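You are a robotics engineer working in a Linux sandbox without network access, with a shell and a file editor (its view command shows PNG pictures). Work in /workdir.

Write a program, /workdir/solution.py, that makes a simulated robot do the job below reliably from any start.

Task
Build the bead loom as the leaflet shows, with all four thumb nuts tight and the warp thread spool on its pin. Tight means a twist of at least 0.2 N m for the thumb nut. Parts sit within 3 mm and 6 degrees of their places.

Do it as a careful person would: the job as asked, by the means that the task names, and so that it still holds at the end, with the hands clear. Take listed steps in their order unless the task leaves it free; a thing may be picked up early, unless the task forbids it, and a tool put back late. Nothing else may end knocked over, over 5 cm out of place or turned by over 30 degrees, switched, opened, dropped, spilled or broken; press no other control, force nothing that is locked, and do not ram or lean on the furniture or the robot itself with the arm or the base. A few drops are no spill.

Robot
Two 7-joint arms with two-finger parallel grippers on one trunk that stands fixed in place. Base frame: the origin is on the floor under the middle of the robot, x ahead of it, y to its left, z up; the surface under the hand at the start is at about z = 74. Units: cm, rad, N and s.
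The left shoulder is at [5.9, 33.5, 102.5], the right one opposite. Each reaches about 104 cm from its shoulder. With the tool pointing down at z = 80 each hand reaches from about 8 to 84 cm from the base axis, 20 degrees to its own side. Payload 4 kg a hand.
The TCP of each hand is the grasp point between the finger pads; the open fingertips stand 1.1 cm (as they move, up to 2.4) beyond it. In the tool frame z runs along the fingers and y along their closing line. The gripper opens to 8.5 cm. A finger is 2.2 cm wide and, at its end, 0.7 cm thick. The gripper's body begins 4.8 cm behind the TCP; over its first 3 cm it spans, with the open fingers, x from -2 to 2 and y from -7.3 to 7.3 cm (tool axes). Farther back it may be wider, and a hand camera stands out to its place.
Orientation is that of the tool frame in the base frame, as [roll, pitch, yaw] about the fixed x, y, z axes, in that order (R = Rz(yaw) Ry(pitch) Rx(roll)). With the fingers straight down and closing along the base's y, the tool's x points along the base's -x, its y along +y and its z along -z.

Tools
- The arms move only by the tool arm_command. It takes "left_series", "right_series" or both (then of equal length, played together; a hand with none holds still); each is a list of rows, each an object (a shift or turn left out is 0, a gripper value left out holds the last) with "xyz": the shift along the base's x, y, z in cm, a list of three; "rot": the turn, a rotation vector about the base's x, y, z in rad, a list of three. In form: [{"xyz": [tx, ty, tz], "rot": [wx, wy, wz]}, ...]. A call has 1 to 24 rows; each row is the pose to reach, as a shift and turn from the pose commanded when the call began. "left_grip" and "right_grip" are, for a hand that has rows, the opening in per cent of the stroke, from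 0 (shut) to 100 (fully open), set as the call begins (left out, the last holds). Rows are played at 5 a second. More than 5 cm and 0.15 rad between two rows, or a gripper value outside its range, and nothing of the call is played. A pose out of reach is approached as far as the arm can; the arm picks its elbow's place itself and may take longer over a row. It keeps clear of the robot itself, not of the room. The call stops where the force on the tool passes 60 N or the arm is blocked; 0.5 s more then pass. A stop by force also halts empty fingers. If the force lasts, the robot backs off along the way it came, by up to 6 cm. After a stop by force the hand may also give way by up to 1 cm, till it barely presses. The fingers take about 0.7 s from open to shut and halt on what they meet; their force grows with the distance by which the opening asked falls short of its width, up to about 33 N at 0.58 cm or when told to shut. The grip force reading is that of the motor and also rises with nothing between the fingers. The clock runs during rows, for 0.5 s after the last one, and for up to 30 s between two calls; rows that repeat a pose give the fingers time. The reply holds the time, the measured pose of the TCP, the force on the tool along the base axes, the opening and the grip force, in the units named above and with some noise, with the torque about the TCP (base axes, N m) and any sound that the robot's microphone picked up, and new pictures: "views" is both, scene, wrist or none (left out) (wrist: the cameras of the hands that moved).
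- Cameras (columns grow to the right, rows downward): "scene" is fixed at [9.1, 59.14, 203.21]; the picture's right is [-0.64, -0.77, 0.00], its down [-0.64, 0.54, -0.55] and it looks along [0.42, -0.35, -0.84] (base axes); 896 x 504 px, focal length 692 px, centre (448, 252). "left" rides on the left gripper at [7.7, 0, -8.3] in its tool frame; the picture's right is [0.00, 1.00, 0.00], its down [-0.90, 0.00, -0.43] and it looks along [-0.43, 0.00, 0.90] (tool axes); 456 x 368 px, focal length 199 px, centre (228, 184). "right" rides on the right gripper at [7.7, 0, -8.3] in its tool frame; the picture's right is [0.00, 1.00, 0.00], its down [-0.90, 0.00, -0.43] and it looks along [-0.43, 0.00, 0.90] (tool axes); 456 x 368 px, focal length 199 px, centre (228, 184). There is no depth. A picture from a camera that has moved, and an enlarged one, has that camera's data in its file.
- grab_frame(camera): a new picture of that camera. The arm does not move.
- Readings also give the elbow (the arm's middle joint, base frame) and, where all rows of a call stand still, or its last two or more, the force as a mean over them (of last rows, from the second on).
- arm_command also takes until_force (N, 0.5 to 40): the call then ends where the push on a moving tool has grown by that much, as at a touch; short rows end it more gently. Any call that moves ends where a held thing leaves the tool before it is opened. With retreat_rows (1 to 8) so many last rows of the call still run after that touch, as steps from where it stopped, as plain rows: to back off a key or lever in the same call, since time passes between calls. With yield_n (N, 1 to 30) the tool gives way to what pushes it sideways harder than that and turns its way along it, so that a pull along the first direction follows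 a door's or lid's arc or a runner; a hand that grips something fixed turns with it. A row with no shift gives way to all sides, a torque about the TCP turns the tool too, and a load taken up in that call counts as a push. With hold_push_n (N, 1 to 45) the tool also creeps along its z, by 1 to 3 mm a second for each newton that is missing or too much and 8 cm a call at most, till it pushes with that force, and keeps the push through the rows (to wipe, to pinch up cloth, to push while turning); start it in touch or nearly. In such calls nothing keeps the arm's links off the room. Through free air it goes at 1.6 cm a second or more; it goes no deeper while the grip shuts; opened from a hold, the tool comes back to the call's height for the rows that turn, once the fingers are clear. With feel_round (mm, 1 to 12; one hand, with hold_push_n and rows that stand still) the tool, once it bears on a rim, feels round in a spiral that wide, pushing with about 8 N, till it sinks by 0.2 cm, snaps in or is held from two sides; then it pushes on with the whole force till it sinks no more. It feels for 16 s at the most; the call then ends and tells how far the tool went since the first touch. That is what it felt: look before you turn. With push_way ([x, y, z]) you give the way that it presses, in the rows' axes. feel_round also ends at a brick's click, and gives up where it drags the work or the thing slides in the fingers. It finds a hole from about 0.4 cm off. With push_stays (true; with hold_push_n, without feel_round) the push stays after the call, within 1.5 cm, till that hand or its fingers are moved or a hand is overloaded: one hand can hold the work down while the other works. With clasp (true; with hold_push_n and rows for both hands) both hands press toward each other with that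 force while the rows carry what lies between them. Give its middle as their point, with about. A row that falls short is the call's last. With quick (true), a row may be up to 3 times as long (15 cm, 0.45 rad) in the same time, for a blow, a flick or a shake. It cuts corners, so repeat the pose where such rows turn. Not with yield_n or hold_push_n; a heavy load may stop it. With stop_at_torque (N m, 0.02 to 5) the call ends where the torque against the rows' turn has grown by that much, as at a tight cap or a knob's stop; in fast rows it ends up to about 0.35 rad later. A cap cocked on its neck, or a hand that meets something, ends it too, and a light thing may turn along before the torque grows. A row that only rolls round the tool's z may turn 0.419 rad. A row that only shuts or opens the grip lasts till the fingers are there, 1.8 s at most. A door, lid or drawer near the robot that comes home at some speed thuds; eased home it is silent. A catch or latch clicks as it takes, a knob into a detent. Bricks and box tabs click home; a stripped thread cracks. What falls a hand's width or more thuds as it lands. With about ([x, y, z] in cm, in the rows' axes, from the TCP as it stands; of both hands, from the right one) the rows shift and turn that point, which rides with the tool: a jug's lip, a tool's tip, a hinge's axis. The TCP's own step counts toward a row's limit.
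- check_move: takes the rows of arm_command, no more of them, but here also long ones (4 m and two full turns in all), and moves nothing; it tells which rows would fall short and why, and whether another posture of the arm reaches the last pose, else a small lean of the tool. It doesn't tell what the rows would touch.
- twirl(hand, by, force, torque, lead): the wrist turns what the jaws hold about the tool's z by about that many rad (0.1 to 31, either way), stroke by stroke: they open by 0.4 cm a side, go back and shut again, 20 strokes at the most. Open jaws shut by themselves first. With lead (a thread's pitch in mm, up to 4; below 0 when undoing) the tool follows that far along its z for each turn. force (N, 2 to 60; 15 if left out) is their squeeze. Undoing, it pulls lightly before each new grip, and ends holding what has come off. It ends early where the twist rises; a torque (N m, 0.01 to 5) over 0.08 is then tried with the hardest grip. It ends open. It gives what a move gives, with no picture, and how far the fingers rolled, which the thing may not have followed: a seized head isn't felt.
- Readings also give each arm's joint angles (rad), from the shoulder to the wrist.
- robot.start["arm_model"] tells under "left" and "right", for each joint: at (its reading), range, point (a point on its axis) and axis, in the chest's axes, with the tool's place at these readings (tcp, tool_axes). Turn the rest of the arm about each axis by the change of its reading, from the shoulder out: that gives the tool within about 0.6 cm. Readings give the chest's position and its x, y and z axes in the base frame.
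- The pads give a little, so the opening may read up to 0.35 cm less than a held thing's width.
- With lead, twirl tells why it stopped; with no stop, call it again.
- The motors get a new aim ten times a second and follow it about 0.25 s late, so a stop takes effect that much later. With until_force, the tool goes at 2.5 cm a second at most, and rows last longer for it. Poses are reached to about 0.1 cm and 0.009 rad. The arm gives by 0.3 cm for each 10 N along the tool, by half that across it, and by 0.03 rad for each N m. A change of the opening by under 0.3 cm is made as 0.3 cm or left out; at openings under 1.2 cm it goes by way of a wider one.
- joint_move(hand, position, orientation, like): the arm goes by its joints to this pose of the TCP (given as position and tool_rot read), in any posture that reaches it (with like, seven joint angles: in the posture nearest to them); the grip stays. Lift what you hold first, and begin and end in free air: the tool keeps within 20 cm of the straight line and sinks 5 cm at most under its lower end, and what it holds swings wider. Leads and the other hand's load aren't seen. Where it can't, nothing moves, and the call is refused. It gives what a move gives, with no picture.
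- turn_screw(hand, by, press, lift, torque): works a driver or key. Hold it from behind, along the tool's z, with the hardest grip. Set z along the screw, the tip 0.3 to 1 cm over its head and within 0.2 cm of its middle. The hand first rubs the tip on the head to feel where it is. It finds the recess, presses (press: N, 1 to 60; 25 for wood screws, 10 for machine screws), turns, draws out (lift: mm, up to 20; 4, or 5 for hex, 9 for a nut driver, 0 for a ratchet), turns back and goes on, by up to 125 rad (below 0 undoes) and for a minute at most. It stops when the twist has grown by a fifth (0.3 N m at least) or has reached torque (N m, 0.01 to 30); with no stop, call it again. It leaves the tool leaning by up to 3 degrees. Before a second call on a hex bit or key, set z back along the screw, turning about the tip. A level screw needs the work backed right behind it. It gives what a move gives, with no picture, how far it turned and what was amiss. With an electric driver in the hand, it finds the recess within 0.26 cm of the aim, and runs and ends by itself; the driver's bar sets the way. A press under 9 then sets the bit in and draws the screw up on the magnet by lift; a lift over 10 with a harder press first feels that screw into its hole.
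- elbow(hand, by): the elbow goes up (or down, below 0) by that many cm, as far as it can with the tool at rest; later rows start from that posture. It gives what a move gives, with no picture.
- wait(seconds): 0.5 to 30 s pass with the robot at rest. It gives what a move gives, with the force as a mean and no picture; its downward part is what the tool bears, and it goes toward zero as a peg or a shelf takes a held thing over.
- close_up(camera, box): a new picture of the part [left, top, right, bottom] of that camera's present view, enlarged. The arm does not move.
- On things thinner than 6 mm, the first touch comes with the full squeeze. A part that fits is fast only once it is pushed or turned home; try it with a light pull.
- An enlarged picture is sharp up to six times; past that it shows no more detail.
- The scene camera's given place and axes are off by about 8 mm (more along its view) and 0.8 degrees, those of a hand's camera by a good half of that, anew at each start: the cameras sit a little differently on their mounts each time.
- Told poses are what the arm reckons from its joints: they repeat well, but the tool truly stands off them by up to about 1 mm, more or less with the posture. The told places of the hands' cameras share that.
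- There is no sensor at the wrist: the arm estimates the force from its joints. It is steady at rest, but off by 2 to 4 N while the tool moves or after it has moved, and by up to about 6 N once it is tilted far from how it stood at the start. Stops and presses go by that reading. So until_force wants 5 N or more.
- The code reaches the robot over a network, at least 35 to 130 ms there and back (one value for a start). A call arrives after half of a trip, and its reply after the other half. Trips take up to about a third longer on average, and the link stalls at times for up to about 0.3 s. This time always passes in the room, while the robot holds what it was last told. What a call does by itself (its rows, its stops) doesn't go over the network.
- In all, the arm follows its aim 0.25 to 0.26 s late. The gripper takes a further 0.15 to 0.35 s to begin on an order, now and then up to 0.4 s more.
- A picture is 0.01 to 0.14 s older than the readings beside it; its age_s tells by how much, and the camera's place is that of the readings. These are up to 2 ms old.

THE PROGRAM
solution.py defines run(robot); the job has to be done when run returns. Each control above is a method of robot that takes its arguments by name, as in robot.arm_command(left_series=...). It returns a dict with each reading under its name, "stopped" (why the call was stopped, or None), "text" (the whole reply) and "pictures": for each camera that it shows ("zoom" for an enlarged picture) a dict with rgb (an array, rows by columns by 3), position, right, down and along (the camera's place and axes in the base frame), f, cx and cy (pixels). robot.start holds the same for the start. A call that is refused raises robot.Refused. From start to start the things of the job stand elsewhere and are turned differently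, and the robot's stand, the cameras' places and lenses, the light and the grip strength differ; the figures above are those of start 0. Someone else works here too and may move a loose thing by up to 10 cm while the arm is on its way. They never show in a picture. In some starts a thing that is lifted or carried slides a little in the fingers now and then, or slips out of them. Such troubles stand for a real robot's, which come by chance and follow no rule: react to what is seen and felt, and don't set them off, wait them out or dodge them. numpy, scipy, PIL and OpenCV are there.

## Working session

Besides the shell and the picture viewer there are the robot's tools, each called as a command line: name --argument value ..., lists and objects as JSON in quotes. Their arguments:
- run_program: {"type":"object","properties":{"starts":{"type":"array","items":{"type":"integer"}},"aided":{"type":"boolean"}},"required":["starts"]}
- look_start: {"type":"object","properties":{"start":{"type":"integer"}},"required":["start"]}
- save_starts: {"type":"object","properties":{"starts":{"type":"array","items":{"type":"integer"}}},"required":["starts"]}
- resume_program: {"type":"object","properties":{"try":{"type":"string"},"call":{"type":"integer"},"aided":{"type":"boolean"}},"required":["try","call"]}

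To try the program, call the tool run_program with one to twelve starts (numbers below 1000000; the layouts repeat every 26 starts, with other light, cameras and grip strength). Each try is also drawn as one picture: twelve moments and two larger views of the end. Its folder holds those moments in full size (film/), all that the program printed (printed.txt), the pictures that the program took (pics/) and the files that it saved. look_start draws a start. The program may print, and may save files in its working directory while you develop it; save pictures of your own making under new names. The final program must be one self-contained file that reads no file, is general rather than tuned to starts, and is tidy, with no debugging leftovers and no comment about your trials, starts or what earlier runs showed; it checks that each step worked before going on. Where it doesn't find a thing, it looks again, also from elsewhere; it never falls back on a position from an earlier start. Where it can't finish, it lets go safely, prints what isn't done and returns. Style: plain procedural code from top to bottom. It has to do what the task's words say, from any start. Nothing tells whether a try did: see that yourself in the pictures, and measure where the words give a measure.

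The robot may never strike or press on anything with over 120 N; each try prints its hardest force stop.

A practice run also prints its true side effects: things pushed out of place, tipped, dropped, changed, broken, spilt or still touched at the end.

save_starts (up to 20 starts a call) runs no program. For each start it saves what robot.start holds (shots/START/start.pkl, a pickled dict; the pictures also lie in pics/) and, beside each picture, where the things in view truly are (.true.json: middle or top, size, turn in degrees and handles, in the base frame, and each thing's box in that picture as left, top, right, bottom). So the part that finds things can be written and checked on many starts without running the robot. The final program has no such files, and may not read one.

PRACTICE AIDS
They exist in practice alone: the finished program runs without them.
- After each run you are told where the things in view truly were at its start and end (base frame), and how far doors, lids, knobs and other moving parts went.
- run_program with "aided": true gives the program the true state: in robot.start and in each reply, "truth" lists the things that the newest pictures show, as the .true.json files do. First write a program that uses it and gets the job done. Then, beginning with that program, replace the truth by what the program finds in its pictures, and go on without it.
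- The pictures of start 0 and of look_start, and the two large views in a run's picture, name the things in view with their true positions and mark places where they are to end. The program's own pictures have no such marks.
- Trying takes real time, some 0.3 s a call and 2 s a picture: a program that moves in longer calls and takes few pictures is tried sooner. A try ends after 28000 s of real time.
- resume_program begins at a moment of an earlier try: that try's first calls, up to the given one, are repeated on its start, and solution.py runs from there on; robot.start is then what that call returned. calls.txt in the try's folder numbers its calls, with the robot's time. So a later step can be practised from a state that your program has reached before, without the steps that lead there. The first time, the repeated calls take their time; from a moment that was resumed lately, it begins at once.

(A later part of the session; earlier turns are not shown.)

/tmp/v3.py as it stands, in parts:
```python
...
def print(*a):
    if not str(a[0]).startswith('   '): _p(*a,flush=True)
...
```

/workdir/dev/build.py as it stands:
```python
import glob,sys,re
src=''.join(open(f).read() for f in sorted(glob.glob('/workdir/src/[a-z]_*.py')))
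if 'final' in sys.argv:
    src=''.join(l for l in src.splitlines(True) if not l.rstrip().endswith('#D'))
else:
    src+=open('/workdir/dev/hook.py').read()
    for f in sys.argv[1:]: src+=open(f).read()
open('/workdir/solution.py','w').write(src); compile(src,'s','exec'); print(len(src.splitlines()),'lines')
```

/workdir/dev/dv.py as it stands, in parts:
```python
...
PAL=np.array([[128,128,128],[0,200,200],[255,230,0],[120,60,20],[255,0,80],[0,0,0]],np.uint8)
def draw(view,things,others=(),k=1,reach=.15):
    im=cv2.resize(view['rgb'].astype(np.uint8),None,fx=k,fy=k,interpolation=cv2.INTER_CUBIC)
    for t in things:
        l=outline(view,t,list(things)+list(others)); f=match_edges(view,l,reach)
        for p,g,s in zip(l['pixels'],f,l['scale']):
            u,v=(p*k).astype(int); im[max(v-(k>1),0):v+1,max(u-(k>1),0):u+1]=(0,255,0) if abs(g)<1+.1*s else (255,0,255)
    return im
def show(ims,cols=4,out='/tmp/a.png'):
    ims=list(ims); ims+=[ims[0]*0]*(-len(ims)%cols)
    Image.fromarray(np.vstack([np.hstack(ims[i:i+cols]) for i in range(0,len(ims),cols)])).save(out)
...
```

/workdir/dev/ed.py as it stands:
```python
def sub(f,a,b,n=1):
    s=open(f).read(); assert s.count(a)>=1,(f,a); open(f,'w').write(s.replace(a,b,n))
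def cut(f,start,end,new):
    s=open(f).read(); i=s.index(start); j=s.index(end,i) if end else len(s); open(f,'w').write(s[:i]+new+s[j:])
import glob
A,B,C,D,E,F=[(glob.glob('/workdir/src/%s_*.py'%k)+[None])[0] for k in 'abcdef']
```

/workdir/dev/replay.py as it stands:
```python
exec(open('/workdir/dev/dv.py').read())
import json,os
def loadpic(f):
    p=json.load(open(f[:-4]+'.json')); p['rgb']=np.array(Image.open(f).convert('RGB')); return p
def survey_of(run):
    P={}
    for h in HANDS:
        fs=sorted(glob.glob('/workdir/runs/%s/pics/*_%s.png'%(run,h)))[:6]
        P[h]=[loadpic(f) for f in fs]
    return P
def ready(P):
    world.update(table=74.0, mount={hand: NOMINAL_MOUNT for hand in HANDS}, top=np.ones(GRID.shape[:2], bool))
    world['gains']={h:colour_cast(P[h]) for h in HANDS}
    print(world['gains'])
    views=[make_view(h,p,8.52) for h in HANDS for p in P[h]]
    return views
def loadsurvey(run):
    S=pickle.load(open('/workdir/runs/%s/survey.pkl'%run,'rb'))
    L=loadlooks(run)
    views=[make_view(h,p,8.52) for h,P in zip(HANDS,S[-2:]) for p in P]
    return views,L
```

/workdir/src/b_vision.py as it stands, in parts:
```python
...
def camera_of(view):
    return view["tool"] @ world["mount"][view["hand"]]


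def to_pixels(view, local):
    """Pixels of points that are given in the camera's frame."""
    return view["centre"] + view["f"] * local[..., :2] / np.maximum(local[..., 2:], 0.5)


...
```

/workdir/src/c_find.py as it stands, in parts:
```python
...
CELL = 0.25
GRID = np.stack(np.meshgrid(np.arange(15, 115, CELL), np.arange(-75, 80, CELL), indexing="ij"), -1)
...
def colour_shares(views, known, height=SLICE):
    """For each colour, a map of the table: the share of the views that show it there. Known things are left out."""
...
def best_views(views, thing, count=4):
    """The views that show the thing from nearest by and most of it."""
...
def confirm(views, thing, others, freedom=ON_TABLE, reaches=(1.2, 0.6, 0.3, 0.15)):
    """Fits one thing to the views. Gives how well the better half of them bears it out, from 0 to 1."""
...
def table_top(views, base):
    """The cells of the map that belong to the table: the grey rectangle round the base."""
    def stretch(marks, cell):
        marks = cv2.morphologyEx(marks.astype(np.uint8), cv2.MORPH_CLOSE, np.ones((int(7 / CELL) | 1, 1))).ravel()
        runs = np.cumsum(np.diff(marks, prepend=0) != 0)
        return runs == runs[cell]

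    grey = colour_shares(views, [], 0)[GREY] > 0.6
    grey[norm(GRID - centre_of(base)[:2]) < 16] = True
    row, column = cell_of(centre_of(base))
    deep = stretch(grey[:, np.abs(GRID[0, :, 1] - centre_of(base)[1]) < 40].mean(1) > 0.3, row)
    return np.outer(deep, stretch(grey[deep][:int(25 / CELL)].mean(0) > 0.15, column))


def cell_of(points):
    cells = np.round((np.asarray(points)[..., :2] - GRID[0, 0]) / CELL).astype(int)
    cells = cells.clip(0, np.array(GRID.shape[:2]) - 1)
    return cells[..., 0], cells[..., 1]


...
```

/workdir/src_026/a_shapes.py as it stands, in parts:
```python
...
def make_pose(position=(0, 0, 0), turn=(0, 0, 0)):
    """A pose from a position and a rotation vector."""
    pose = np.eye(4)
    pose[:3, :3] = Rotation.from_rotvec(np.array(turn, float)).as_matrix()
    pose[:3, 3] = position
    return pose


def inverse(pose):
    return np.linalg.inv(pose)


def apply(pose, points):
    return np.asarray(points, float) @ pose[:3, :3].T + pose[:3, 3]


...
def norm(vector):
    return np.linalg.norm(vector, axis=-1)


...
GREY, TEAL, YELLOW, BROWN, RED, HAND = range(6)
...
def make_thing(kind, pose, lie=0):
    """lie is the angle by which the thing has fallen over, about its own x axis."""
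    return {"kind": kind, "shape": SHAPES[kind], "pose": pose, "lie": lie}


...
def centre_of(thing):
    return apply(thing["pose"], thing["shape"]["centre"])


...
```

View /tmp/a.png

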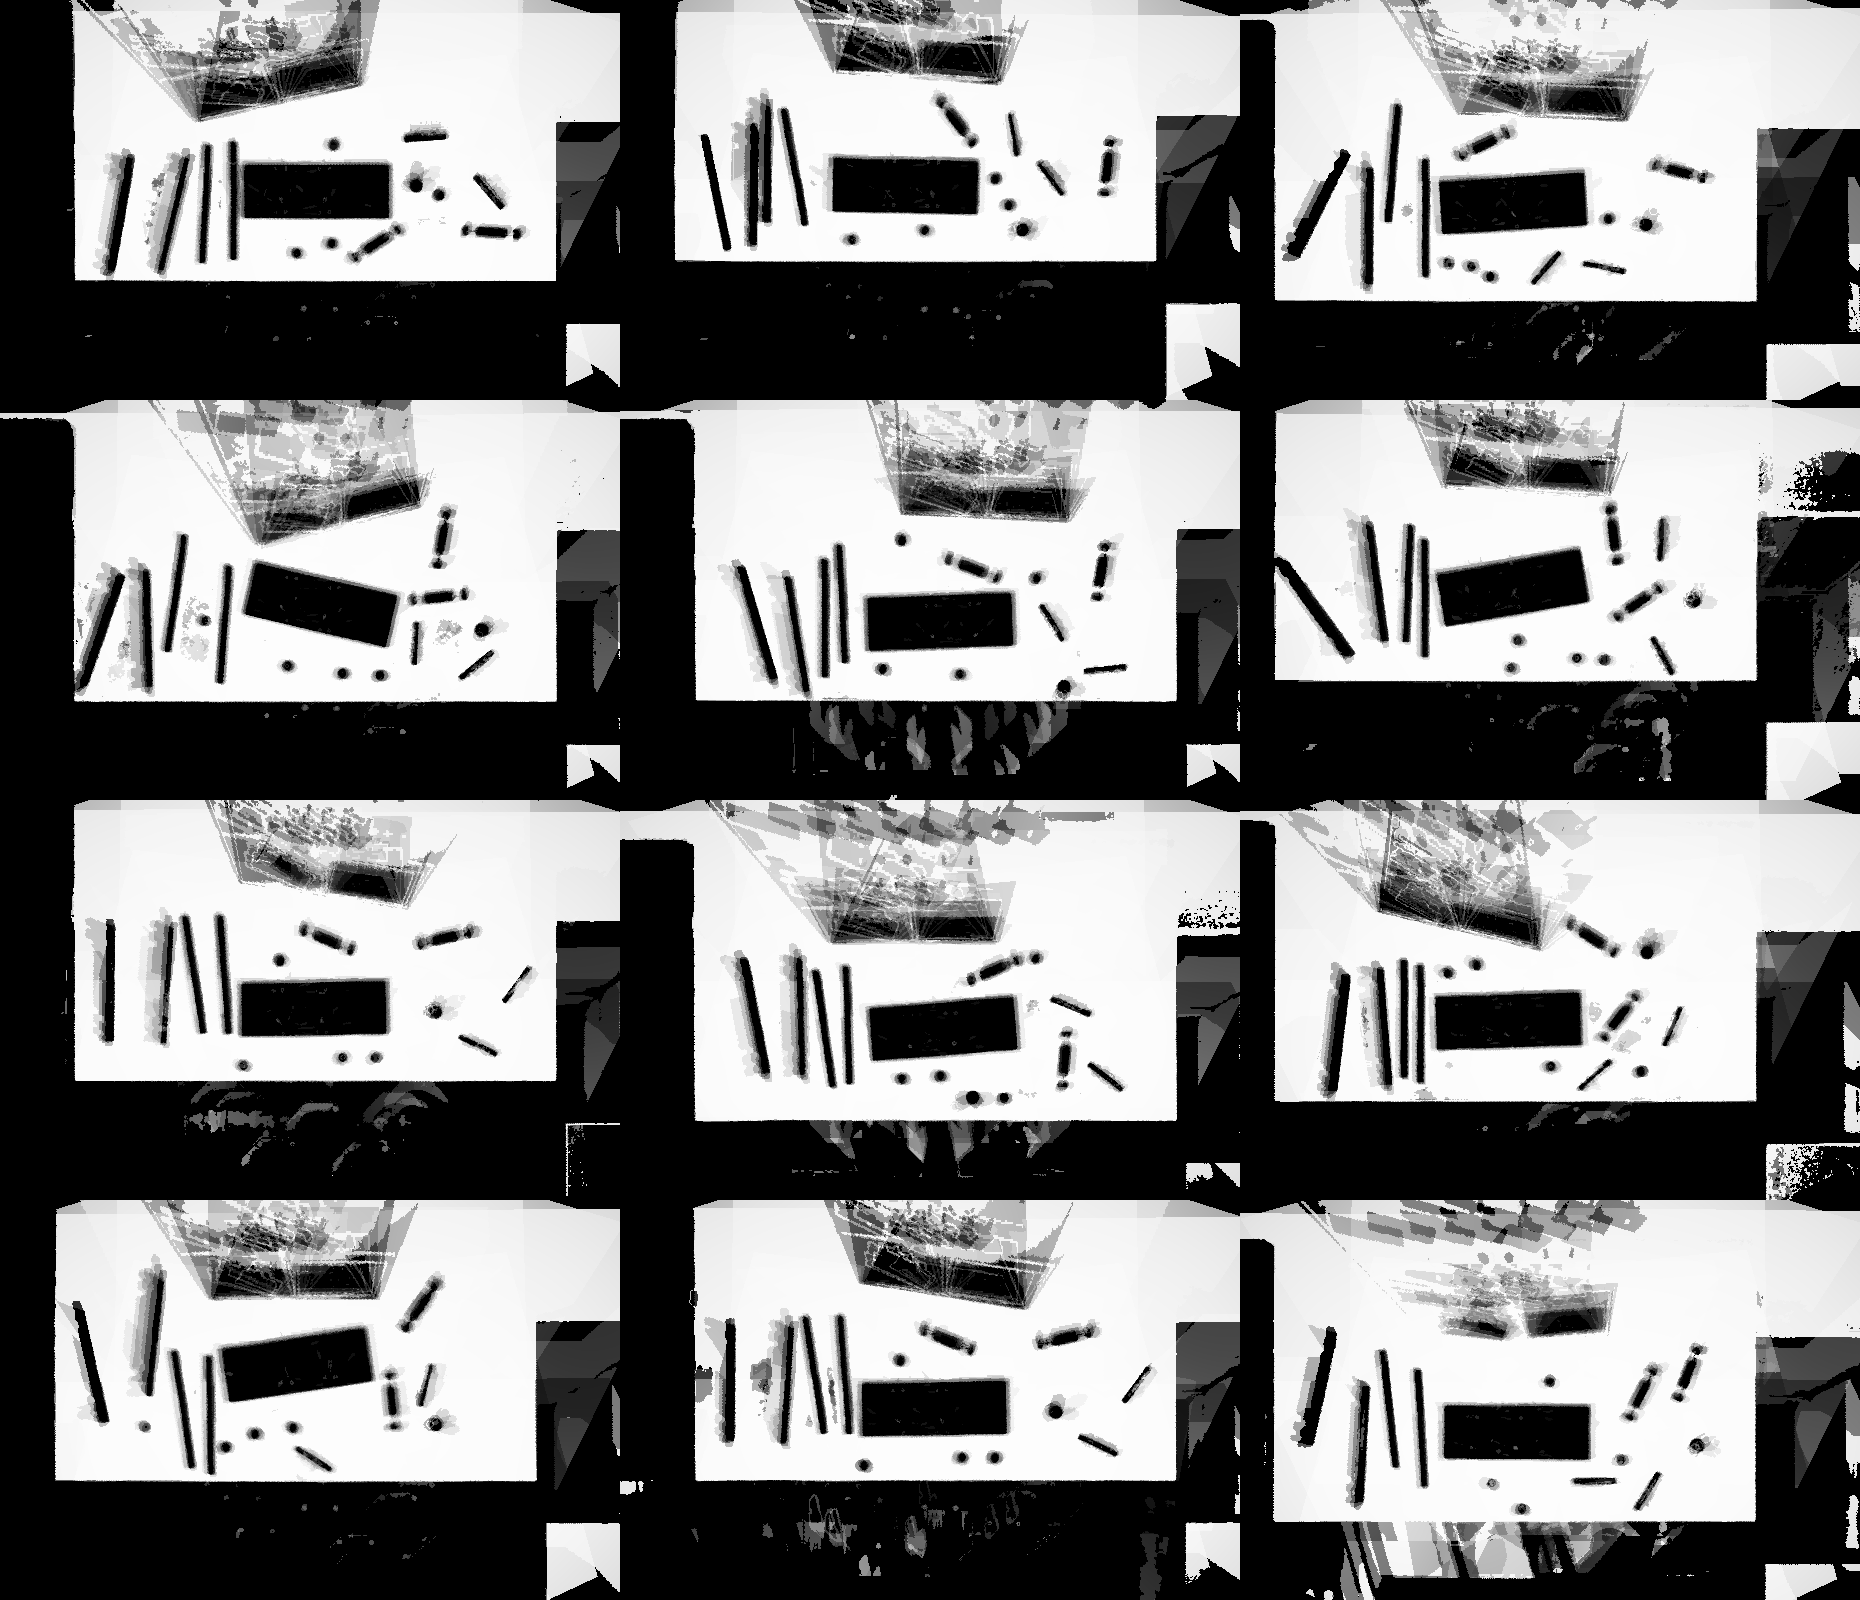

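```bash
cd /workdir && cat > /tmp/e.py <<'EOF'
exec(open('dev/ed.py').read())
cut(C,'''    grey = colour_shares(views, [], 0)[GREY] > 0.6''','''def cell_of''','''    grey = colour_shares(views, [], 0)[GREY]
    grey[norm(GRID - centre_of(base)[:2]) < 16] = 1
    row, column = cell_of(centre_of(base))
    is_deep = (grey[:, np.abs(GRID[0, :, 1] - centre_of(base)[1]) < 40] > 0.8).mean(1) > 0.5
    deep = stretch(is_deep | (np.arange(len(grey)) >= row), row)
    return np.outer(deep, stretch((grey[deep][:int(25 / CELL)] > 0.6).mean(0) > 0.15, column))


''')
sub(C,'''the grey rectangle round the base."""''','''the grey rectangle round the base, back to the wall."""''')
EOF
python3 /tmp/e.py; cat > /tmp/r4.py <<'EOF'
exec(open('/workdir/dev/replay.py').read())
for r in sorted(glob.glob('/workdir/runs/028_*')):
    r=os.path.basename(r)
    views,L=loadsurvey(r); base=L[0]['T'][0]
    sh=colour_shares(views,[],0)[GREY]; grey=sh>0.8
    grey[norm(GRID - centre_of(base)[:2]) < 16] = True
    prof=grey[:, np.abs(GRID[0, :, 1] - centre_of(base)[1]) < 40].mean(1)
    g=GRID[table_top(views,base)]
    print(r,' '.join('%2d'%(p*99) for p in prof[:240:8]),g.min(0),g.max(0))
ims=[]
for r,k,xy in (('028_start1002','spool',(58.6,-21.4)),('028_start1005','spool',(64.4,-33.5)),('028_start128','spool',(53.6,-34.4)),('028_start1005','nut',(50.3,-4.2))):
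    views,L=loadsurvey(r); views+=[l['view'] for l in L]
    t=make_thing(k,make_pose((*xy,74)))
    s=confirm(views,t,L[0]['T'][:1]); print(r,k,s,t['support'],centre_of(t))
    for v in best_views(views,t):
        c=to_pixels(v,apply(inverse(camera_of(v)),centre_of(t))).astype(int)
        for im in (draw(v,[t],k=4),cv2.resize(PAL[v['classes']],None,fx=4,fy=4,interpolation=cv2.INTER_NEAREST)):
            im=np.pad(im,((120,120),(120,120),(0,0))); ims.append(im[c[1]*4:c[1]*4+240,c[0]*4:c[0]*4+240])
show(ims,8)
EOF
python3 /tmp/r4.py
```

```text
028_start1000  0  0  0  0  0  0  0  0  0  0  0  0  0  0  0 99 95 93 76 79 77 73 81 73 75 73 68 68 68 72 [ 44.75 -59.  ] [114.75  61.  ]
028_start1001  0  0  0  0  0  0  0  0  0  0  0  0  0  0  0  0  0  0 99 96 89 86 84 86 72 75 77 68 69 72 [ 49.75 -54.  ] [114.75  66.  ]
028_start1002  0  0  0  0  0  0  0  0  0  0  0  0  0 99 95 86 77 69 86 90 90 81 68 72 81 83 81 80 78 79 [ 39.75 -49.25] [114.75  71.  ]
028_start1003  0  0  0  0  0  0  0  0  0  0  0  0  0 98 99 89 78 87 91 86 80 76 74 77 77 64 74 87 86 80 [ 39.75 -59.25] [114.75  61.25]
028_start1004  1  0  0  0  0  0  0  0  0  0  0  0  0 92 88 92 80 84 86 79 74 73 74 74 75 75 81 82 74 84 [ 39.75 -59.25] [114.75  61.  ]
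028_start1005  0  0  0  0  0  0  0  0  0  0  0  0  0  0  0 99 92 86 83 91 86 88 81 78 76 71 72 76 77 79 [ 44.75 -49.25] [114.75  71.  ]
028_start1006  0  0  0  0  0  0  0  0  0  0  0  0  0  0  0 99 98 94 94 99 90 77 78 75 74 79 80 78 85 85 [ 44.75 -59.  ] [114.75  61.  ]
028_start1007  0  0  0  0  0  0  0  0  0  0 94 99 88 88 93 87 81 82 78 74 77 75 77 77 68 73 87 86 78 78 [ 35.   -59.25] [114.75  61.25]
028_start1008  0  0  0  0  0  0  0  0  0  0  0  0  0 94 90 88 77 84 87 78 73 74 73 73 73 74 79 86 79 80 [ 39.75 -49.  ] [114.75  71.25]
028_start1009  0  0  0  0  0  0  0  0  0  0  0  0  0  0  0 99 92 85 85 84 88 76 75 86 86 80 75 76 66 73 [ 44.75 -54.  ] [114.75  66.  ]
028_start122  0  0  0  0  0  0  0  0  0  0  0  0  0  0  0 99 96 90 93 99 90 77 76 72 73 73 77 74 86 86 [ 45. -59.] [114.75  61.  ]
028_start128  3  2  2 26 17 17 17 17 21 18 99 94 92 93 91 75 92 86 75 80 81 81 81 75 75 82 82 83 86 90 [ 34.5 -49. ] [114.75  71.5 ]
028_start1002 spool 0.6664743062334031 [0.821 0.682 0.714 0.775] [ 58.554 -21.579  76.5  ]
028_start1005 spool 0.4435378111491179 [0.565 0.558 0.    0.422] [ 64.522 -33.585  76.5  ]
028_start128 spool 0.592264811560894 [0.516 0.779 0.788 0.763] [ 53.512 -34.323  76.5  ]
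028_start1005 nut 0.7674129353233832 [0.701 0.833 0.    0.62 ] [50.435 -4.512 74.8  ]
```

View /tmp/a.png

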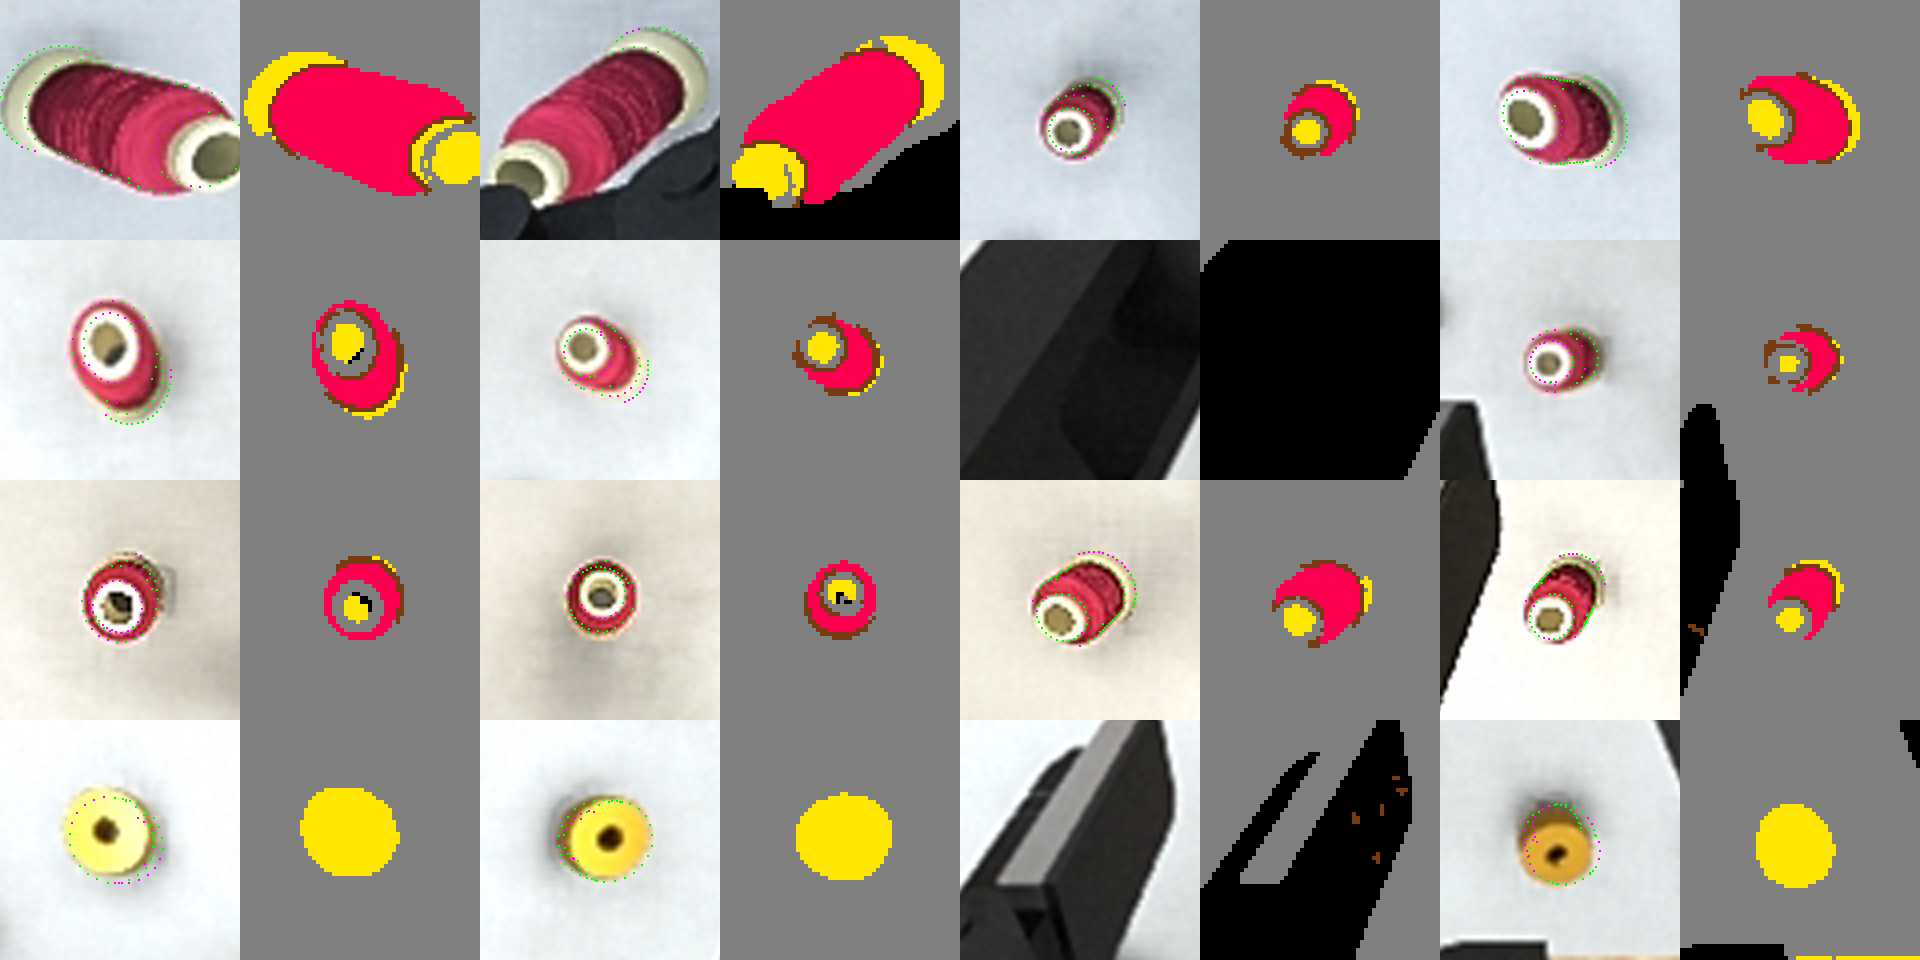

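```bash
cd /workdir && python3 dev/build.py && cp -r src src_029
```

```text
2021 lines
```

run_program --starts '[122,1005,1002,1010,1011,1012,1013,1014,1015,1016,1017,1018]' --aided true

```text
start 122: the program ran to its end; ended at 1871 s after 601 calls; force stops 0; side effects: none; picture: runs/029_start122/film.png
truly, at the start (base frame, cm): loom base middle [62.5, 1.3, 77.9], turned -89.0 degrees; loom side middle [68.3, 37.9, 76.0], turned -4.0 degrees; loom top rail middle [70.8, 23.6, 74.6], turned 4.0 degrees; warp roller middle [79.2, -2.1, 75.3], turned 158.0 degrees; spring bridge middle [68.4, -49.0, 75.7], turned 54.0 degrees; loom side middle [68.9, 51.8, 76.0], turned -1.0 degrees; loom top rail middle [70.8, 31.1, 74.6], turned -171.0 degrees; warp roller middle [79.7, -31.2, 75.3], turned 13.0 degrees; spring bridge middle [53.4, -39.5, 75.7], turned -25.0 degrees; warp thread spool middle [61.7, -29.1, 76.6], turned 123.0 degrees; thumb nut middle [48.5, 18.8, 74.8], turned 71.0 degrees; thumb nut middle [50.4, -5.7, 74.8], turned 140.0 degrees; thumb nut middle [74.2, 9.8, 74.8], turned 84.0 degrees; thumb nut middle [50.4, -13.9, 74.8], turned 173.0 degrees
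truly, at the end (base frame, cm): loom base middle [62.5, 1.6, 77.9], turned -89.0 degrees; loom side middle [67.1, 4.5, 77.8], turned -89.0 degrees; loom top rail middle [67.0, 4.5, 80.4], turned -89.0 degrees; warp roller middle [63.0, -8.1, 79.3], turned 91.0 degrees; spring bridge middle [62.5, 13.6, 80.3], turned 91.0 degrees; loom side middle [58.1, 4.3, 77.8], turned -89.0 degrees; loom top rail middle [58.1, 4.3, 80.4], turned 91.0 degrees; warp roller middle [62.5, 16.9, 79.3], turned 91.0 degrees; spring bridge middle [62.9, -4.8, 80.3], turned -89.0 degrees; warp thread spool middle [62.9, -13.6, 78.4], turned 141.0 degrees; thumb nut middle [66.9, 8.9, 81.8], turned 151.0 degrees; thumb nut middle [67.1, -0.1, 81.8], turned -145.0 degrees; thumb nut middle [57.9, 8.7, 81.8], turned 112.0 degrees; thumb nut middle [58.1, -0.3, 81.8], turned -109.0 degrees
The loom is built.

start 1005: the program ran to its end; ended at 1795 s after 524 calls; force stops 0; side effects: none; picture: runs/029_start1005/film.png
truly, at the start (base frame, cm): loom base middle [67.6, 11.7, 77.9], turned -80.0 degrees; loom side middle [68.8, 45.2, 76.0], turned -172.0 degrees; loom top rail middle [65.2, 33.5, 74.6], turned 0.0 degrees; warp roller middle [80.3, -13.4, 75.3], turned -83.0 degrees; spring bridge middle [50.9, -25.6, 75.7], turned -61.0 degrees; loom side middle [62.8, 59.9, 76.0], turned 36.0 degrees; loom top rail middle [68.9, 37.6, 74.6], turned -2.0 degrees; warp roller middle [63.9, -19.5, 75.3], turned -147.0 degrees; spring bridge middle [79.6, -25.2, 75.7], turned 87.0 degrees; warp thread spool middle [64.4, -33.5, 76.6], turned 111.0 degrees; thumb nut middle [48.0, 12.0, 74.8], turned 83.0 degrees; thumb nut middle [54.8, 10.5, 74.8], turned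 174.0 degrees; thumb nut middle [50.3, -4.2, 74.8], turned -147.0 degrees; thumb nut middle [49.9, -10.9, 74.8], turned -160.0 degrees
truly, at the end (base frame, cm): loom base middle [67.7, 12.1, 77.9], turned -80.0 degrees; loom side middle [71.8, 15.6, 77.8], turned 100.0 degrees; loom top rail middle [71.8, 15.6, 80.4], turned -80.0 degrees; warp roller middle [65.0, 27.1, 79.3], turned 100.0 degrees; spring bridge middle [65.6, 23.8, 80.3], turned -80.0 degrees; loom side middle [62.9, 14.0, 77.8], turned -80.0 degrees; loom top rail middle [62.9, 14.0, 80.4], turned -80.0 degrees; warp roller middle [69.3, 2.5, 79.3], turned -80.0 degrees; spring bridge middle [68.8, 5.7, 80.3], turned 100.0 degrees; warp thread spool middle [70.4, -2.8, 78.4], turned 138.0 degrees; thumb nut middle [70.9, 20.0, 81.8], turned -172.0 degrees; thumb nut middle [72.5, 11.1, 81.8], turned -84.0 degrees; thumb nut middle [63.6, 9.6, 81.8], turned -54.0 degrees; thumb nut middle [62.1, 18.4, 81.8], turned -54.0 degrees
The loom is built.

start 1002: the program ran to its end; ended at 2105 s after 582 calls; force stops 0; side effects: none; picture: runs/029_start1002/film.png
truly, at the start (base frame, cm): loom base middle [63.8, 11.8, 77.9], turned -86.0 degrees; loom side middle [58.1, 47.2, 76.0], turned 180.0 degrees; loom top rail middle [60.2, 33.5, 74.6], turned 0.0 degrees; warp roller middle [78.2, 18.9, 75.3], turned -155.0 degrees; spring bridge middle [48.0, -11.0, 75.7], turned -11.0 degrees; loom side middle [63.3, 59.2, 76.0], turned 154.0 degrees; loom top rail middle [73.6, 41.5, 74.6], turned -5.0 degrees; warp roller middle [71.6, -29.7, 75.3], turned -13.0 degrees; spring bridge middle [48.0, 3.4, 75.7], turned 49.0 degrees; warp thread spool middle [58.6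, -21.4, 76.6], turned 111.0 degrees; thumb nut middle [45.7, 17.3, 74.8], turned -83.0 degrees; thumb nut middle [48.2, 21.9, 74.8], turned 97.0 degrees; thumb nut middle [49.1, 27.9, 74.8], turned 166.0 degrees; thumb nut middle [59.9, -12.1, 74.8], turned -154.0 degrees
truly, at the end (base frame, cm): loom base middle [64.0, 11.9, 77.9], turned -86.0 degrees; loom side middle [68.4, 15.0, 77.8], turned 94.0 degrees; loom top rail middle [59.3, 14.4, 80.4], turned -86.0 degrees; warp roller middle [63.2, 27.2, 79.3], turned -86.0 degrees; spring bridge middle [63.4, 23.8, 80.3], turned 94.0 degrees; loom side middle [59.4, 14.4, 77.8], turned 94.0 degrees; loom top rail middle [68.4, 15.0, 80.4], turned -86.0 degrees; warp roller middle [64.9, 2.2, 79.3], turned -86.0 degrees; spring bridge middle [64.6, 5.5, 80.3], turned 94.0 degrees; warp thread spool middle [65.0, -3.2, 78.4], turned 141.0 degrees; thumb nut middle [59.6, 9.9, 81.8], turned 0.0 degrees; thumb nut middle [68.6, 10.5, 81.8], turned -178.0 degrees; thumb nut middle [68.0, 19.4, 81.8], turned -118.0 degrees; thumb nut middle [59.0, 18.8, 81.8], turned -48.0 degrees
The loom is built.

start 1010: the program ran to its end; ended at 1671 s after 502 calls; force stops 0; side effects: none; picture: runs/029_start1010/film.png
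truly, at the start (base frame, cm): loom base middle [76.3, 2.9, 77.9], turned 84.0 degrees; loom side middle [65.5, 42.4, 76.0], turned -8.0 degrees; loom top rail middle [68.7, 26.4, 74.6], turned 9.0 degrees; warp roller middle [77.6, -19.5, 75.3], turned -92.0 degrees; spring bridge middle [53.2, -20.5, 75.7], turned 101.0 degrees; loom side middle [63.3, 56.1, 76.0], turned -150.0 degrees; loom top rail middle [70.6, 33.9, 74.6], turned -8.0 degrees; warp roller middle [76.4, -32.1, 75.3], turned 85.0 degrees; spring bridge middle [70.2, -44.2, 75.7], turned 130.0 degrees; warp thread spool middle [48.0, 0.8, 76.6], turned -56.0 degrees; thumb nut middle [60.7, -5.5, 74.8], turned -125.0 degrees; thumb nut middle [59.1, 7.2, 74.8], turned 44.0 degrees; thumb nut middle [58.2, 19.4, 74.8], turned 49.0 degrees; thumb nut middle [52.8, 7.8, 74.8], turned 50.0 degrees
truly, at the end (base frame, cm): loom base middle [64.6, 3.5, 77.9], turned 93.0 degrees; loom side middle [69.2, 1.0, 77.8], turned -87.0 degrees; loom top rail middle [69.2, 1.0, 80.4], turned -87.0 degrees; warp roller middle [64.3, 13.3, 79.3], turned -87.0 degrees; spring bridge middle [65.3, -8.3, 80.3], turned 93.0 degrees; loom side middle [60.2, 0.5, 77.8], turned 93.0 degrees; loom top rail middle [60.3, 0.6, 80.4], turned -87.0 degrees; warp roller middle [65.6, -11.6, 79.3], turned 93.0 degrees; spring bridge middle [64.4, 10.0, 80.3], turned 93.0 degrees; warp thread spool middle [63.8, 18.6, 78.4], turned -32.0 degrees; thumb nut middle [69.5, -3.5, 81.8], turned -56.0 degrees; thumb nut middle [60.5, -4.0, 81.8], turned 116.0 degrees; thumb nut middle [60.0, 5.0, 81.8], turned 124.0 degrees; thumb nut middle [69.0, 5.5, 81.8], turned 136.0 degrees
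The loom is built.

start 1011: the program ran to its end; ended at 1700 s after 481 calls; force stops 0; side effects: none; picture: runs/029_start1011/film.png
truly, at the start (base frame, cm): loom base middle [66.7, 10.7, 77.9], turned -90.0 degrees; loom side middle [75.1, 44.0, 76.0], turned -174.0 degrees; loom top rail middle [64.9, 34.0, 74.6], turned 0.0 degrees; warp roller middle [84.8, 9.2, 75.3], turned 11.0 degrees; spring bridge middle [51.6, -4.4, 75.7], turned -97.0 degrees; loom side middle [60.9, 50.8, 76.0], turned 6.0 degrees; loom top rail middle [63.3, 38.5, 74.6], turned 0.0 degrees; warp roller middle [57.4, -20.0, 75.3], turned 1.0 degrees; spring bridge middle [67.9, -33.2, 75.7], turned 99.0 degrees; warp thread spool middle [87.5, -13.3, 76.6], turned 168.0 degrees; thumb nut middle [55.2, 3.6, 74.8], turned 155.0 degrees; thumb nut middle [53.8, 16.5, 74.8], turned -124.0 degrees; thumb nut middle [55.2, -9.1, 74.8], turned -22.0 degrees; thumb nut middle [49.2, -19.9, 74.8], turned 108.0 degrees
truly, at the end (base frame, cm): loom base middle [66.9, 11.3, 77.9], turned -94.0 degrees; loom side middle [71.7, 13.8, 77.8], turned 86.0 degrees; loom top rail middle [71.7, 13.8, 80.4], turned -94.0 degrees; warp roller middle [68.3, 26.6, 79.3], turned -94.0 degrees; spring bridge middle [68.0, 23.3, 80.3], turned -94.0 degrees; loom side middle [62.7, 14.4, 77.8], turned -94.0 degrees; loom top rail middle [62.7, 14.4, 80.4], turned -94.0 degrees; warp roller middle [66.5, 1.7, 79.3], turned -94.0 degrees; spring bridge middle [66.6, 5.0, 80.3], turned 86.0 degrees; warp thread spool middle [65.8, -3.9, 78.4], turned -147.0 degrees; thumb nut middle [71.3, 9.2, 81.8], turned -125.0 degrees; thumb nut middle [72.0, 18.2, 81.8], turned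 -30.0 degrees; thumb nut middle [62.3, 9.9, 81.8], turned 77.0 degrees; thumb nut middle [63.0, 18.9, 81.8], turned -138.0 degrees
The loom is built.

start 1012: the program ran to its end; ended at 3503 s after 1340 calls; force stops 0; side effects: lm nut0 on the floor; picture: runs/029_start1012/film.png
truly, at the start (base frame, cm): loom base middle [56.7, 10.7, 77.9], turned -90.0 degrees; loom side middle [53.8, 48.8, 76.0], turned -3.0 degrees; loom top rail middle [57.8, 34.5, 74.6], turned 4.0 degrees; warp roller middle [71.1, -31.9, 75.3], turned 69.0 degrees; spring bridge middle [42.3, -22.1, 75.7], turned -122.0 degrees; loom side middle [67.5, 59.1, 76.0], turned 168.0 degrees; loom top rail middle [62.5, 42.4, 74.6], turned 7.0 degrees; warp roller middle [66.1, -20.4, 75.3], turned -117.0 degrees; spring bridge middle [44.7, -8.8, 75.7], turned -179.0 degrees; warp thread spool middle [53.6, -34.4, 76.6], turned -83.0 degrees; thumb nut middle [38.0, 9.4, 74.8], turned -79.0 degrees; thumb nut middle [69.0, 2.3, 74.8], turned 158.0 degrees; thumb nut middle [44.1, 17.1, 74.8], turned 122.0 degrees; thumb nut middle [49.9, -15.3, 74.8], turned 64.0 degrees
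truly, at the end (base frame, cm): loom base middle [56.6, 10.8, 77.9], turned -90.0 degrees; loom side middle [52.2, 13.6, 77.8], turned 90.0 degrees; loom top rail middle [61.2, 13.6, 80.4], turned -90.0 degrees; warp roller middle [56.7, 1.1, 79.3], turned 90.0 degrees; spring bridge middle [56.7, 4.3, 80.3], turned -90.0 degrees; loom side middle [61.2, 13.6, 77.8], turned 90.0 degrees; loom top rail middle [52.2, 13.5, 80.4], turned -90.0 degrees; warp roller middle [56.7, 26.1, 79.3], turned -90.0 degrees; spring bridge middle [56.7, 22.8, 80.3], turned -90.0 degrees; warp thread spool middle [53.6, -34.4, 76.6], turned -83.0 degrees; thumb nut middle [52.1, 18.1, 81.8], turned -80.0 degrees; thumb nut middle [61.1, 18.1, 81.8], turned -167.0 degrees; thumb nut middle [61.1, 9.1, 81.8], turned 177.0 degrees
The loom isn't finished: a nut couldn't be fitted; a nut isn't fitted; a spool isn't fitted.

start 1013: the program ran to its end; ended at 1889 s after 599 calls; force stops 0; side effects: none; picture: runs/029_start1013/film.png
truly, at the start (base frame, cm): loom base middle [45.9, -12.3, 77.9], turned -94.0 degrees; loom side middle [39.6, 19.3, 76.0], turned 154.0 degrees; loom top rail middle [61.1, -4.3, 74.6], turned -79.0 degrees; warp roller middle [66.8, -33.3, 75.3], turned -106.0 degrees; spring bridge middle [32.3, -37.0, 75.7], turned -122.0 degrees; loom side middle [54.1, 31.0, 76.0], turned 4.0 degrees; loom top rail middle [46.1, 37.9, 74.6], turned -176.0 degrees; warp roller middle [49.8, -51.1, 75.3], turned -131.0 degrees; spring bridge middle [31.7, -11.7, 75.7], turned -129.0 degrees; warp thread spool middle [52.3, -40.5, 76.6], turned 115.0 degrees; thumb nut middle [61.4, 14.4, 74.8], turned -67.0 degrees; thumb nut middle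 [45.1, -38.7, 74.8], turned 49.0 degrees; thumb nut middle [34.5, -24.6, 74.8], turned -155.0 degrees; thumb nut middle [31.3, -49.7, 74.8], turned -176.0 degrees
truly, at the end (base frame, cm): loom base middle [45.6, -12.2, 77.9], turned -93.0 degrees; loom side middle [41.2, -9.1, 77.8], turned 86.0 degrees; loom top rail middle [50.2, -9.6, 80.4], turned -93.0 degrees; warp roller middle [46.4, 3.1, 79.3], turned 86.0 degrees; spring bridge middle [45.1, -18.5, 80.3], turned -93.0 degrees; loom side middle [50.2, -9.6, 77.8], turned -93.0 degrees; loom top rail middle [41.2, -9.1, 80.4], turned 87.0 degrees; warp roller middle [44.8, -21.8, 79.3], turned -93.0 degrees; spring bridge middle [46.2, -0.2, 80.3], turned -93.0 degrees; warp thread spool middle [44.6, -27.3, 78.4], turned 142.0 degrees; thumb nut middle [50.5, -5.2, 81.8], turned 10.0 degrees; thumb nut middle [50.0, -14.2, 81.8], turned 162.0 degrees; thumb nut middle [41.5, -4.7, 81.8], turned -111.0 degrees; thumb nut middle [41.0, -13.6, 81.8], turned -31.0 degrees
The loom is built.

start 1014: the program ran to its end; ended at 1630 s after 484 calls; force stops 0; side effects: none; picture: runs/029_start1014/film.png
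truly, at the start (base frame, cm): loom base middle [65.6, 1.3, 77.9], turned -85.0 degrees; loom side middle [63.3, 36.5, 76.0], turned 0.0 degrees; loom top rail middle [64.3, 24.1, 74.6], turned 177.0 degrees; warp roller middle [80.4, -1.4, 75.3], turned -176.0 degrees; spring bridge middle [54.2, -42.2, 75.7], turned -25.0 degrees; loom side middle [78.6, 47.3, 76.0], turned -166.0 degrees; loom top rail middle [73.9, 31.1, 74.6], turned 173.0 degrees; warp roller middle [66.2, -30.9, 75.3], turned 15.0 degrees; spring bridge middle [46.9, -20.5, 75.7], turned 11.0 degrees; warp thread spool middle [73.8, -24.2, 76.6], turned -24.0 degrees; thumb nut middle [49.5, 8.8, 74.8], turned -166.0 degrees; thumb nut middle [81.8, 12.6, 74.8], turned -27.0 degrees; thumb nut middle [52.9, 18.9, 74.8], turned 171.0 degrees; thumb nut middle [51.7, -11.3, 74.8], turned 74.0 degrees
truly, at the end (base frame, cm): loom base middle [62.3, 1.2, 77.9], turned -88.0 degrees; loom side middle [66.8, 4.1, 77.8], turned -88.0 degrees; loom top rail middle [66.8, 4.1, 80.4], turned 92.0 degrees; warp roller middle [62.0, 16.5, 79.3], turned -88.0 degrees; spring bridge middle [62.1, 13.2, 80.3], turned -88.0 degrees; loom side middle [57.8, 3.8, 77.8], turned 92.0 degrees; loom top rail middle [57.8, 3.8, 80.4], turned 92.0 degrees; warp roller middle [62.9, -8.5, 79.3], turned 92.0 degrees; spring bridge middle [62.7, -5.2, 80.3], turned -88.0 degrees; warp thread spool middle [62.9, -14.0, 78.4], turned -7.0 degrees; thumb nut middle [66.6, 8.6, 81.8], turned -71.0 degrees; thumb nut middle [57.6, 8.3, 81.8], turned 48.0 degrees; thumb nut middle [57.9, -0.7, 81.8], turned -118.0 degrees; thumb nut middle [66.9, -0.4, 81.8], turned 158.0 degrees
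The loom is built.

start 1015: the program ran to its end; ended at 2306 s after 651 calls; force stops 0; side effects: none; picture: runs/029_start1015/film.png
truly, at the start (base frame, cm): loom base middle [62.8, 9.9, 77.9], turned -93.0 degrees; loom side middle [60.9, 44.8, 76.0], turned -2.0 degrees; loom top rail middle [68.3, 33.7, 74.6], turned 2.0 degrees; warp roller middle [76.0, -16.6, 75.3], turned 126.0 degrees; spring bridge middle [74.7, -37.5, 75.7], turned -67.0 degrees; loom side middle [65.0, 57.9, 76.0], turned 171.0 degrees; loom top rail middle [65.6, 38.5, 74.6], turned 1.0 degrees; warp roller middle [77.3, -1.7, 75.3], turned 156.0 degrees; spring bridge middle [60.7, -18.4, 75.7], turned -59.0 degrees; warp thread spool middle [49.4, -16.7, 76.6], turned -20.0 degrees; thumb nut middle [48.5, 24.8, 74.8], turned -58.0 degrees; thumb nut middle [76.4, 16.4, 74.8], turned -85.0 degrees; thumb nut middle [81.8, 12.0, 74.8], turned 160.0 degrees; thumb nut middle [49.3, 13.1, 74.8], turned -26.0 degrees
truly, at the end (base frame, cm): loom base middle [62.6, 10.0, 77.9], turned -93.0 degrees; loom side middle [67.3, 12.5, 77.8], turned -94.0 degrees; loom top rail middle [67.2, 12.5, 80.4], turned -94.0 degrees; warp roller middle [63.7, 25.3, 79.3], turned 86.0 degrees; spring bridge middle [63.4, 22.0, 80.3], turned -94.0 degrees; loom side middle [58.3, 13.1, 77.8], turned 86.0 degrees; loom top rail middle [58.4, 13.0, 80.4], turned -93.0 degrees; warp roller middle [62.1, 0.3, 79.3], turned 87.0 degrees; spring bridge middle [62.3, 3.7, 80.3], turned -94.0 degrees; warp thread spool middle [61.8, -5.1, 78.4], turned -18.0 degrees; thumb nut middle [67.0, 8.0, 81.8], turned 26.0 degrees; thumb nut middle [58.6, 17.6, 81.8], turned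 -16.0 degrees; thumb nut middle [58.0, 8.6, 81.8], turned -129.0 degrees; thumb nut middle [67.6, 17.0, 81.8], turned 81.0 degrees
The loom is built.

start 1016: the program ran to its end; ended at 1801 s after 798 calls; force stops 0; side effects: none; picture: runs/029_start1016/film.png
truly, at the start (base frame, cm): loom base middle [66.7, 5.7, 77.9], turned -90.0 degrees; loom side middle [68.8, 40.8, 76.0], turned 4.0 degrees; loom top rail middle [69.2, 28.6, 74.6], turned 5.0 degrees; warp roller middle [78.3, -9.5, 75.3], turned 162.0 degrees; spring bridge middle [63.4, -22.4, 75.7], turned -45.0 degrees; loom side middle [67.4, 51.9, 76.0], turned -173.0 degrees; loom top rail middle [70.7, 34.3, 74.6], turned 179.0 degrees; warp roller middle [79.8, 12.3, 75.3], turned -152.0 degrees; spring bridge middle [52.2, -29.5, 75.7], turned -155.0 degrees; warp thread spool middle [69.0, -38.6, 76.6], turned 75.0 degrees; thumb nut middle [48.7, -13.3, 74.8], turned -115.0 degrees; thumb nut middle [51.1, 9.3, 74.8], turned 115.0 degrees; thumb nut middle [49.2, 15.6, 74.8], turned -63.0 degrees; thumb nut middle [50.6, -4.1, 74.8], turned 68.0 degrees
truly, at the end (base frame, cm): loom base middle [64.6, 6.0, 77.9], turned -92.0 degrees; loom side middle [69.3, 8.6, 77.8], turned -92.0 degrees; loom top rail middle [69.2, 8.6, 80.4], turned -92.0 degrees; warp roller middle [64.4, -3.7, 79.3], turned 87.0 degrees; spring bridge middle [64.6, -0.4, 80.3], turned -92.0 degrees; loom side middle [60.3, 8.9, 77.8], turned 88.0 degrees; loom top rail middle [60.3, 8.9, 80.4], turned 88.0 degrees; warp roller middle [65.3, 21.3, 79.3], turned -92.0 degrees; spring bridge middle [65.1, 18.0, 80.3], turned -92.0 degrees; warp thread spool middle [69.0, -38.6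, 76.6], turned 75.0 degrees; thumb nut middle [48.7, -13.3, 74.8], turned -115.0 degrees; thumb nut middle [69.4, 13.0, 81.8], turned -144.0 degrees; thumb nut middle [53.1, 5.1, 74.8], turned 11.0 degrees; thumb nut middle [50.6, -4.1, 74.8], turned 68.0 degrees
The loom isn't finished: a nut couldn't be fitted; a nut isn't fitted; a nut isn't fitted; a nut isn't fitted; a spool isn't fitted.

start 1017: the program ran to its end; ended at 2182 s after 595 calls; force stops 0; side effects: none; picture: runs/029_start1017/film.png
truly, at the start (base frame, cm): loom base middle [56.2, 2.5, 77.9], turned -92.0 degrees; loom side middle [65.3, 37.9, 76.0], turned 5.0 degrees; loom top rail middle [54.6, 32.7, 74.6], turned -179.0 degrees; warp roller middle [74.7, -31.7, 75.3], turned -142.0 degrees; spring bridge middle [40.9, -24.3, 75.7], turned 151.0 degrees; loom side middle [51.0, 46.9, 76.0], turned -165.0 degrees; loom top rail middle [51.1, 26.9, 74.6], turned 2.0 degrees; warp roller middle [57.8, -37.4, 75.3], turned -175.0 degrees; spring bridge middle [42.2, -13.1, 75.7], turned 114.0 degrees; warp thread spool middle [63.3, -25.0, 76.6], turned -179.0 degrees; thumb nut middle [69.6, 9.3, 74.8], turned 27.0 degrees; thumb nut middle [66.8, 2.1, 74.8], turned -51.0 degrees; thumb nut middle [45.8, 12.7, 74.8], turned 103.0 degrees; thumb nut middle [48.6, -19.9, 74.8], turned -148.0 degrees
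truly, at the end (base frame, cm): loom base middle [56.1, 2.6, 77.9], turned -92.0 degrees; loom side middle [60.7, 5.1, 77.8], turned -92.0 degrees; loom top rail middle [51.7, 5.4, 80.4], turned 88.0 degrees; warp roller middle [56.8, 17.8, 79.3], turned -92.0 degrees; spring bridge middle [56.0, -3.9, 80.3], turned 88.0 degrees; loom side middle [51.7, 5.5, 77.8], turned 88.0 degrees; loom top rail middle [60.7, 5.1, 80.4], turned -92.0 degrees; warp roller middle [55.9, -7.2, 79.3], turned -92.0 degrees; spring bridge middle [56.6, 14.5, 80.3], turned 88.0 degrees; warp thread spool middle [55.6, -12.7, 78.4], turned -167.0 degrees; thumb nut middle [51.8, 10.0, 81.8], turned 140.0 degrees; thumb nut middle [51.5, 1.0, 81.8], turned 28.0 degrees; thumb nut middle [60.8, 9.7, 81.8], turned -160.0 degrees; thumb nut middle [60.5, 0.7, 81.8], turned -47.0 degrees
The loom is built.

start 1018: the program ran to its end; ended at 1656 s after 510 calls; force stops 0; side effects: none; picture: runs/029_start1018/film.png
truly, at the start (base frame, cm): loom base middle [69.0, 9.1, 77.9], turned -94.0 degrees; loom side middle [70.3, 40.8, 76.0], turned 1.0 degrees; loom top rail middle [84.2, 9.0, 74.6], turned 90.0 degrees; warp roller middle [75.0, -20.9, 75.3], turned -110.0 degrees; spring bridge middle [58.2, -19.3, 75.7], turned -55.0 degrees; loom side middle [71.6, 55.3, 76.0], turned -34.0 degrees; loom top rail middle [75.2, 34.1, 74.6], turned -12.0 degrees; warp roller middle [73.2, -36.6, 75.3], turned 66.0 degrees; spring bridge middle [60.6, -27.1, 75.7], turned 81.0 degrees; warp thread spool middle [61.2, -36.4, 76.6], turned -110.0 degrees; thumb nut middle [55.7, 6.1, 74.8], turned -56.0 degrees; thumb nut middle [78.6, -13.4, 74.8], turned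 23.0 degrees; thumb nut middle [54.6, 17.1, 74.8], turned -123.0 degrees; thumb nut middle [56.0, -6.8, 74.8], turned 28.0 degrees
truly, at the end (base frame, cm): loom base middle [66.4, 9.4, 77.9], turned -96.0 degrees; loom side middle [71.2, 11.7, 77.8], turned -96.0 degrees; loom top rail middle [62.3, 12.7, 80.4], turned 84.0 degrees; warp roller middle [68.3, 24.6, 79.3], turned -97.0 degrees; spring bridge middle [65.8, 3.1, 80.3], turned -96.0 degrees; loom side middle [62.3, 12.7, 77.8], turned -96.0 degrees; loom top rail middle [71.2, 11.7, 80.4], turned -96.0 degrees; warp roller middle [65.5, -0.2, 79.3], turned 83.0 degrees; spring bridge middle [67.8, 21.3, 80.3], turned 84.0 degrees; warp thread spool middle [64.8, -5.6, 78.4], turned -81.0 degrees; thumb nut middle [70.7, 7.2, 81.8], turned 39.0 degrees; thumb nut middle [61.8, 8.2, 81.8], turned 130.0 degrees; thumb nut middle [71.7, 16.2, 81.8], turned -23.0 degrees; thumb nut middle [62.7, 17.1, 81.8], turned 146.0 degrees
The loom is built.
```

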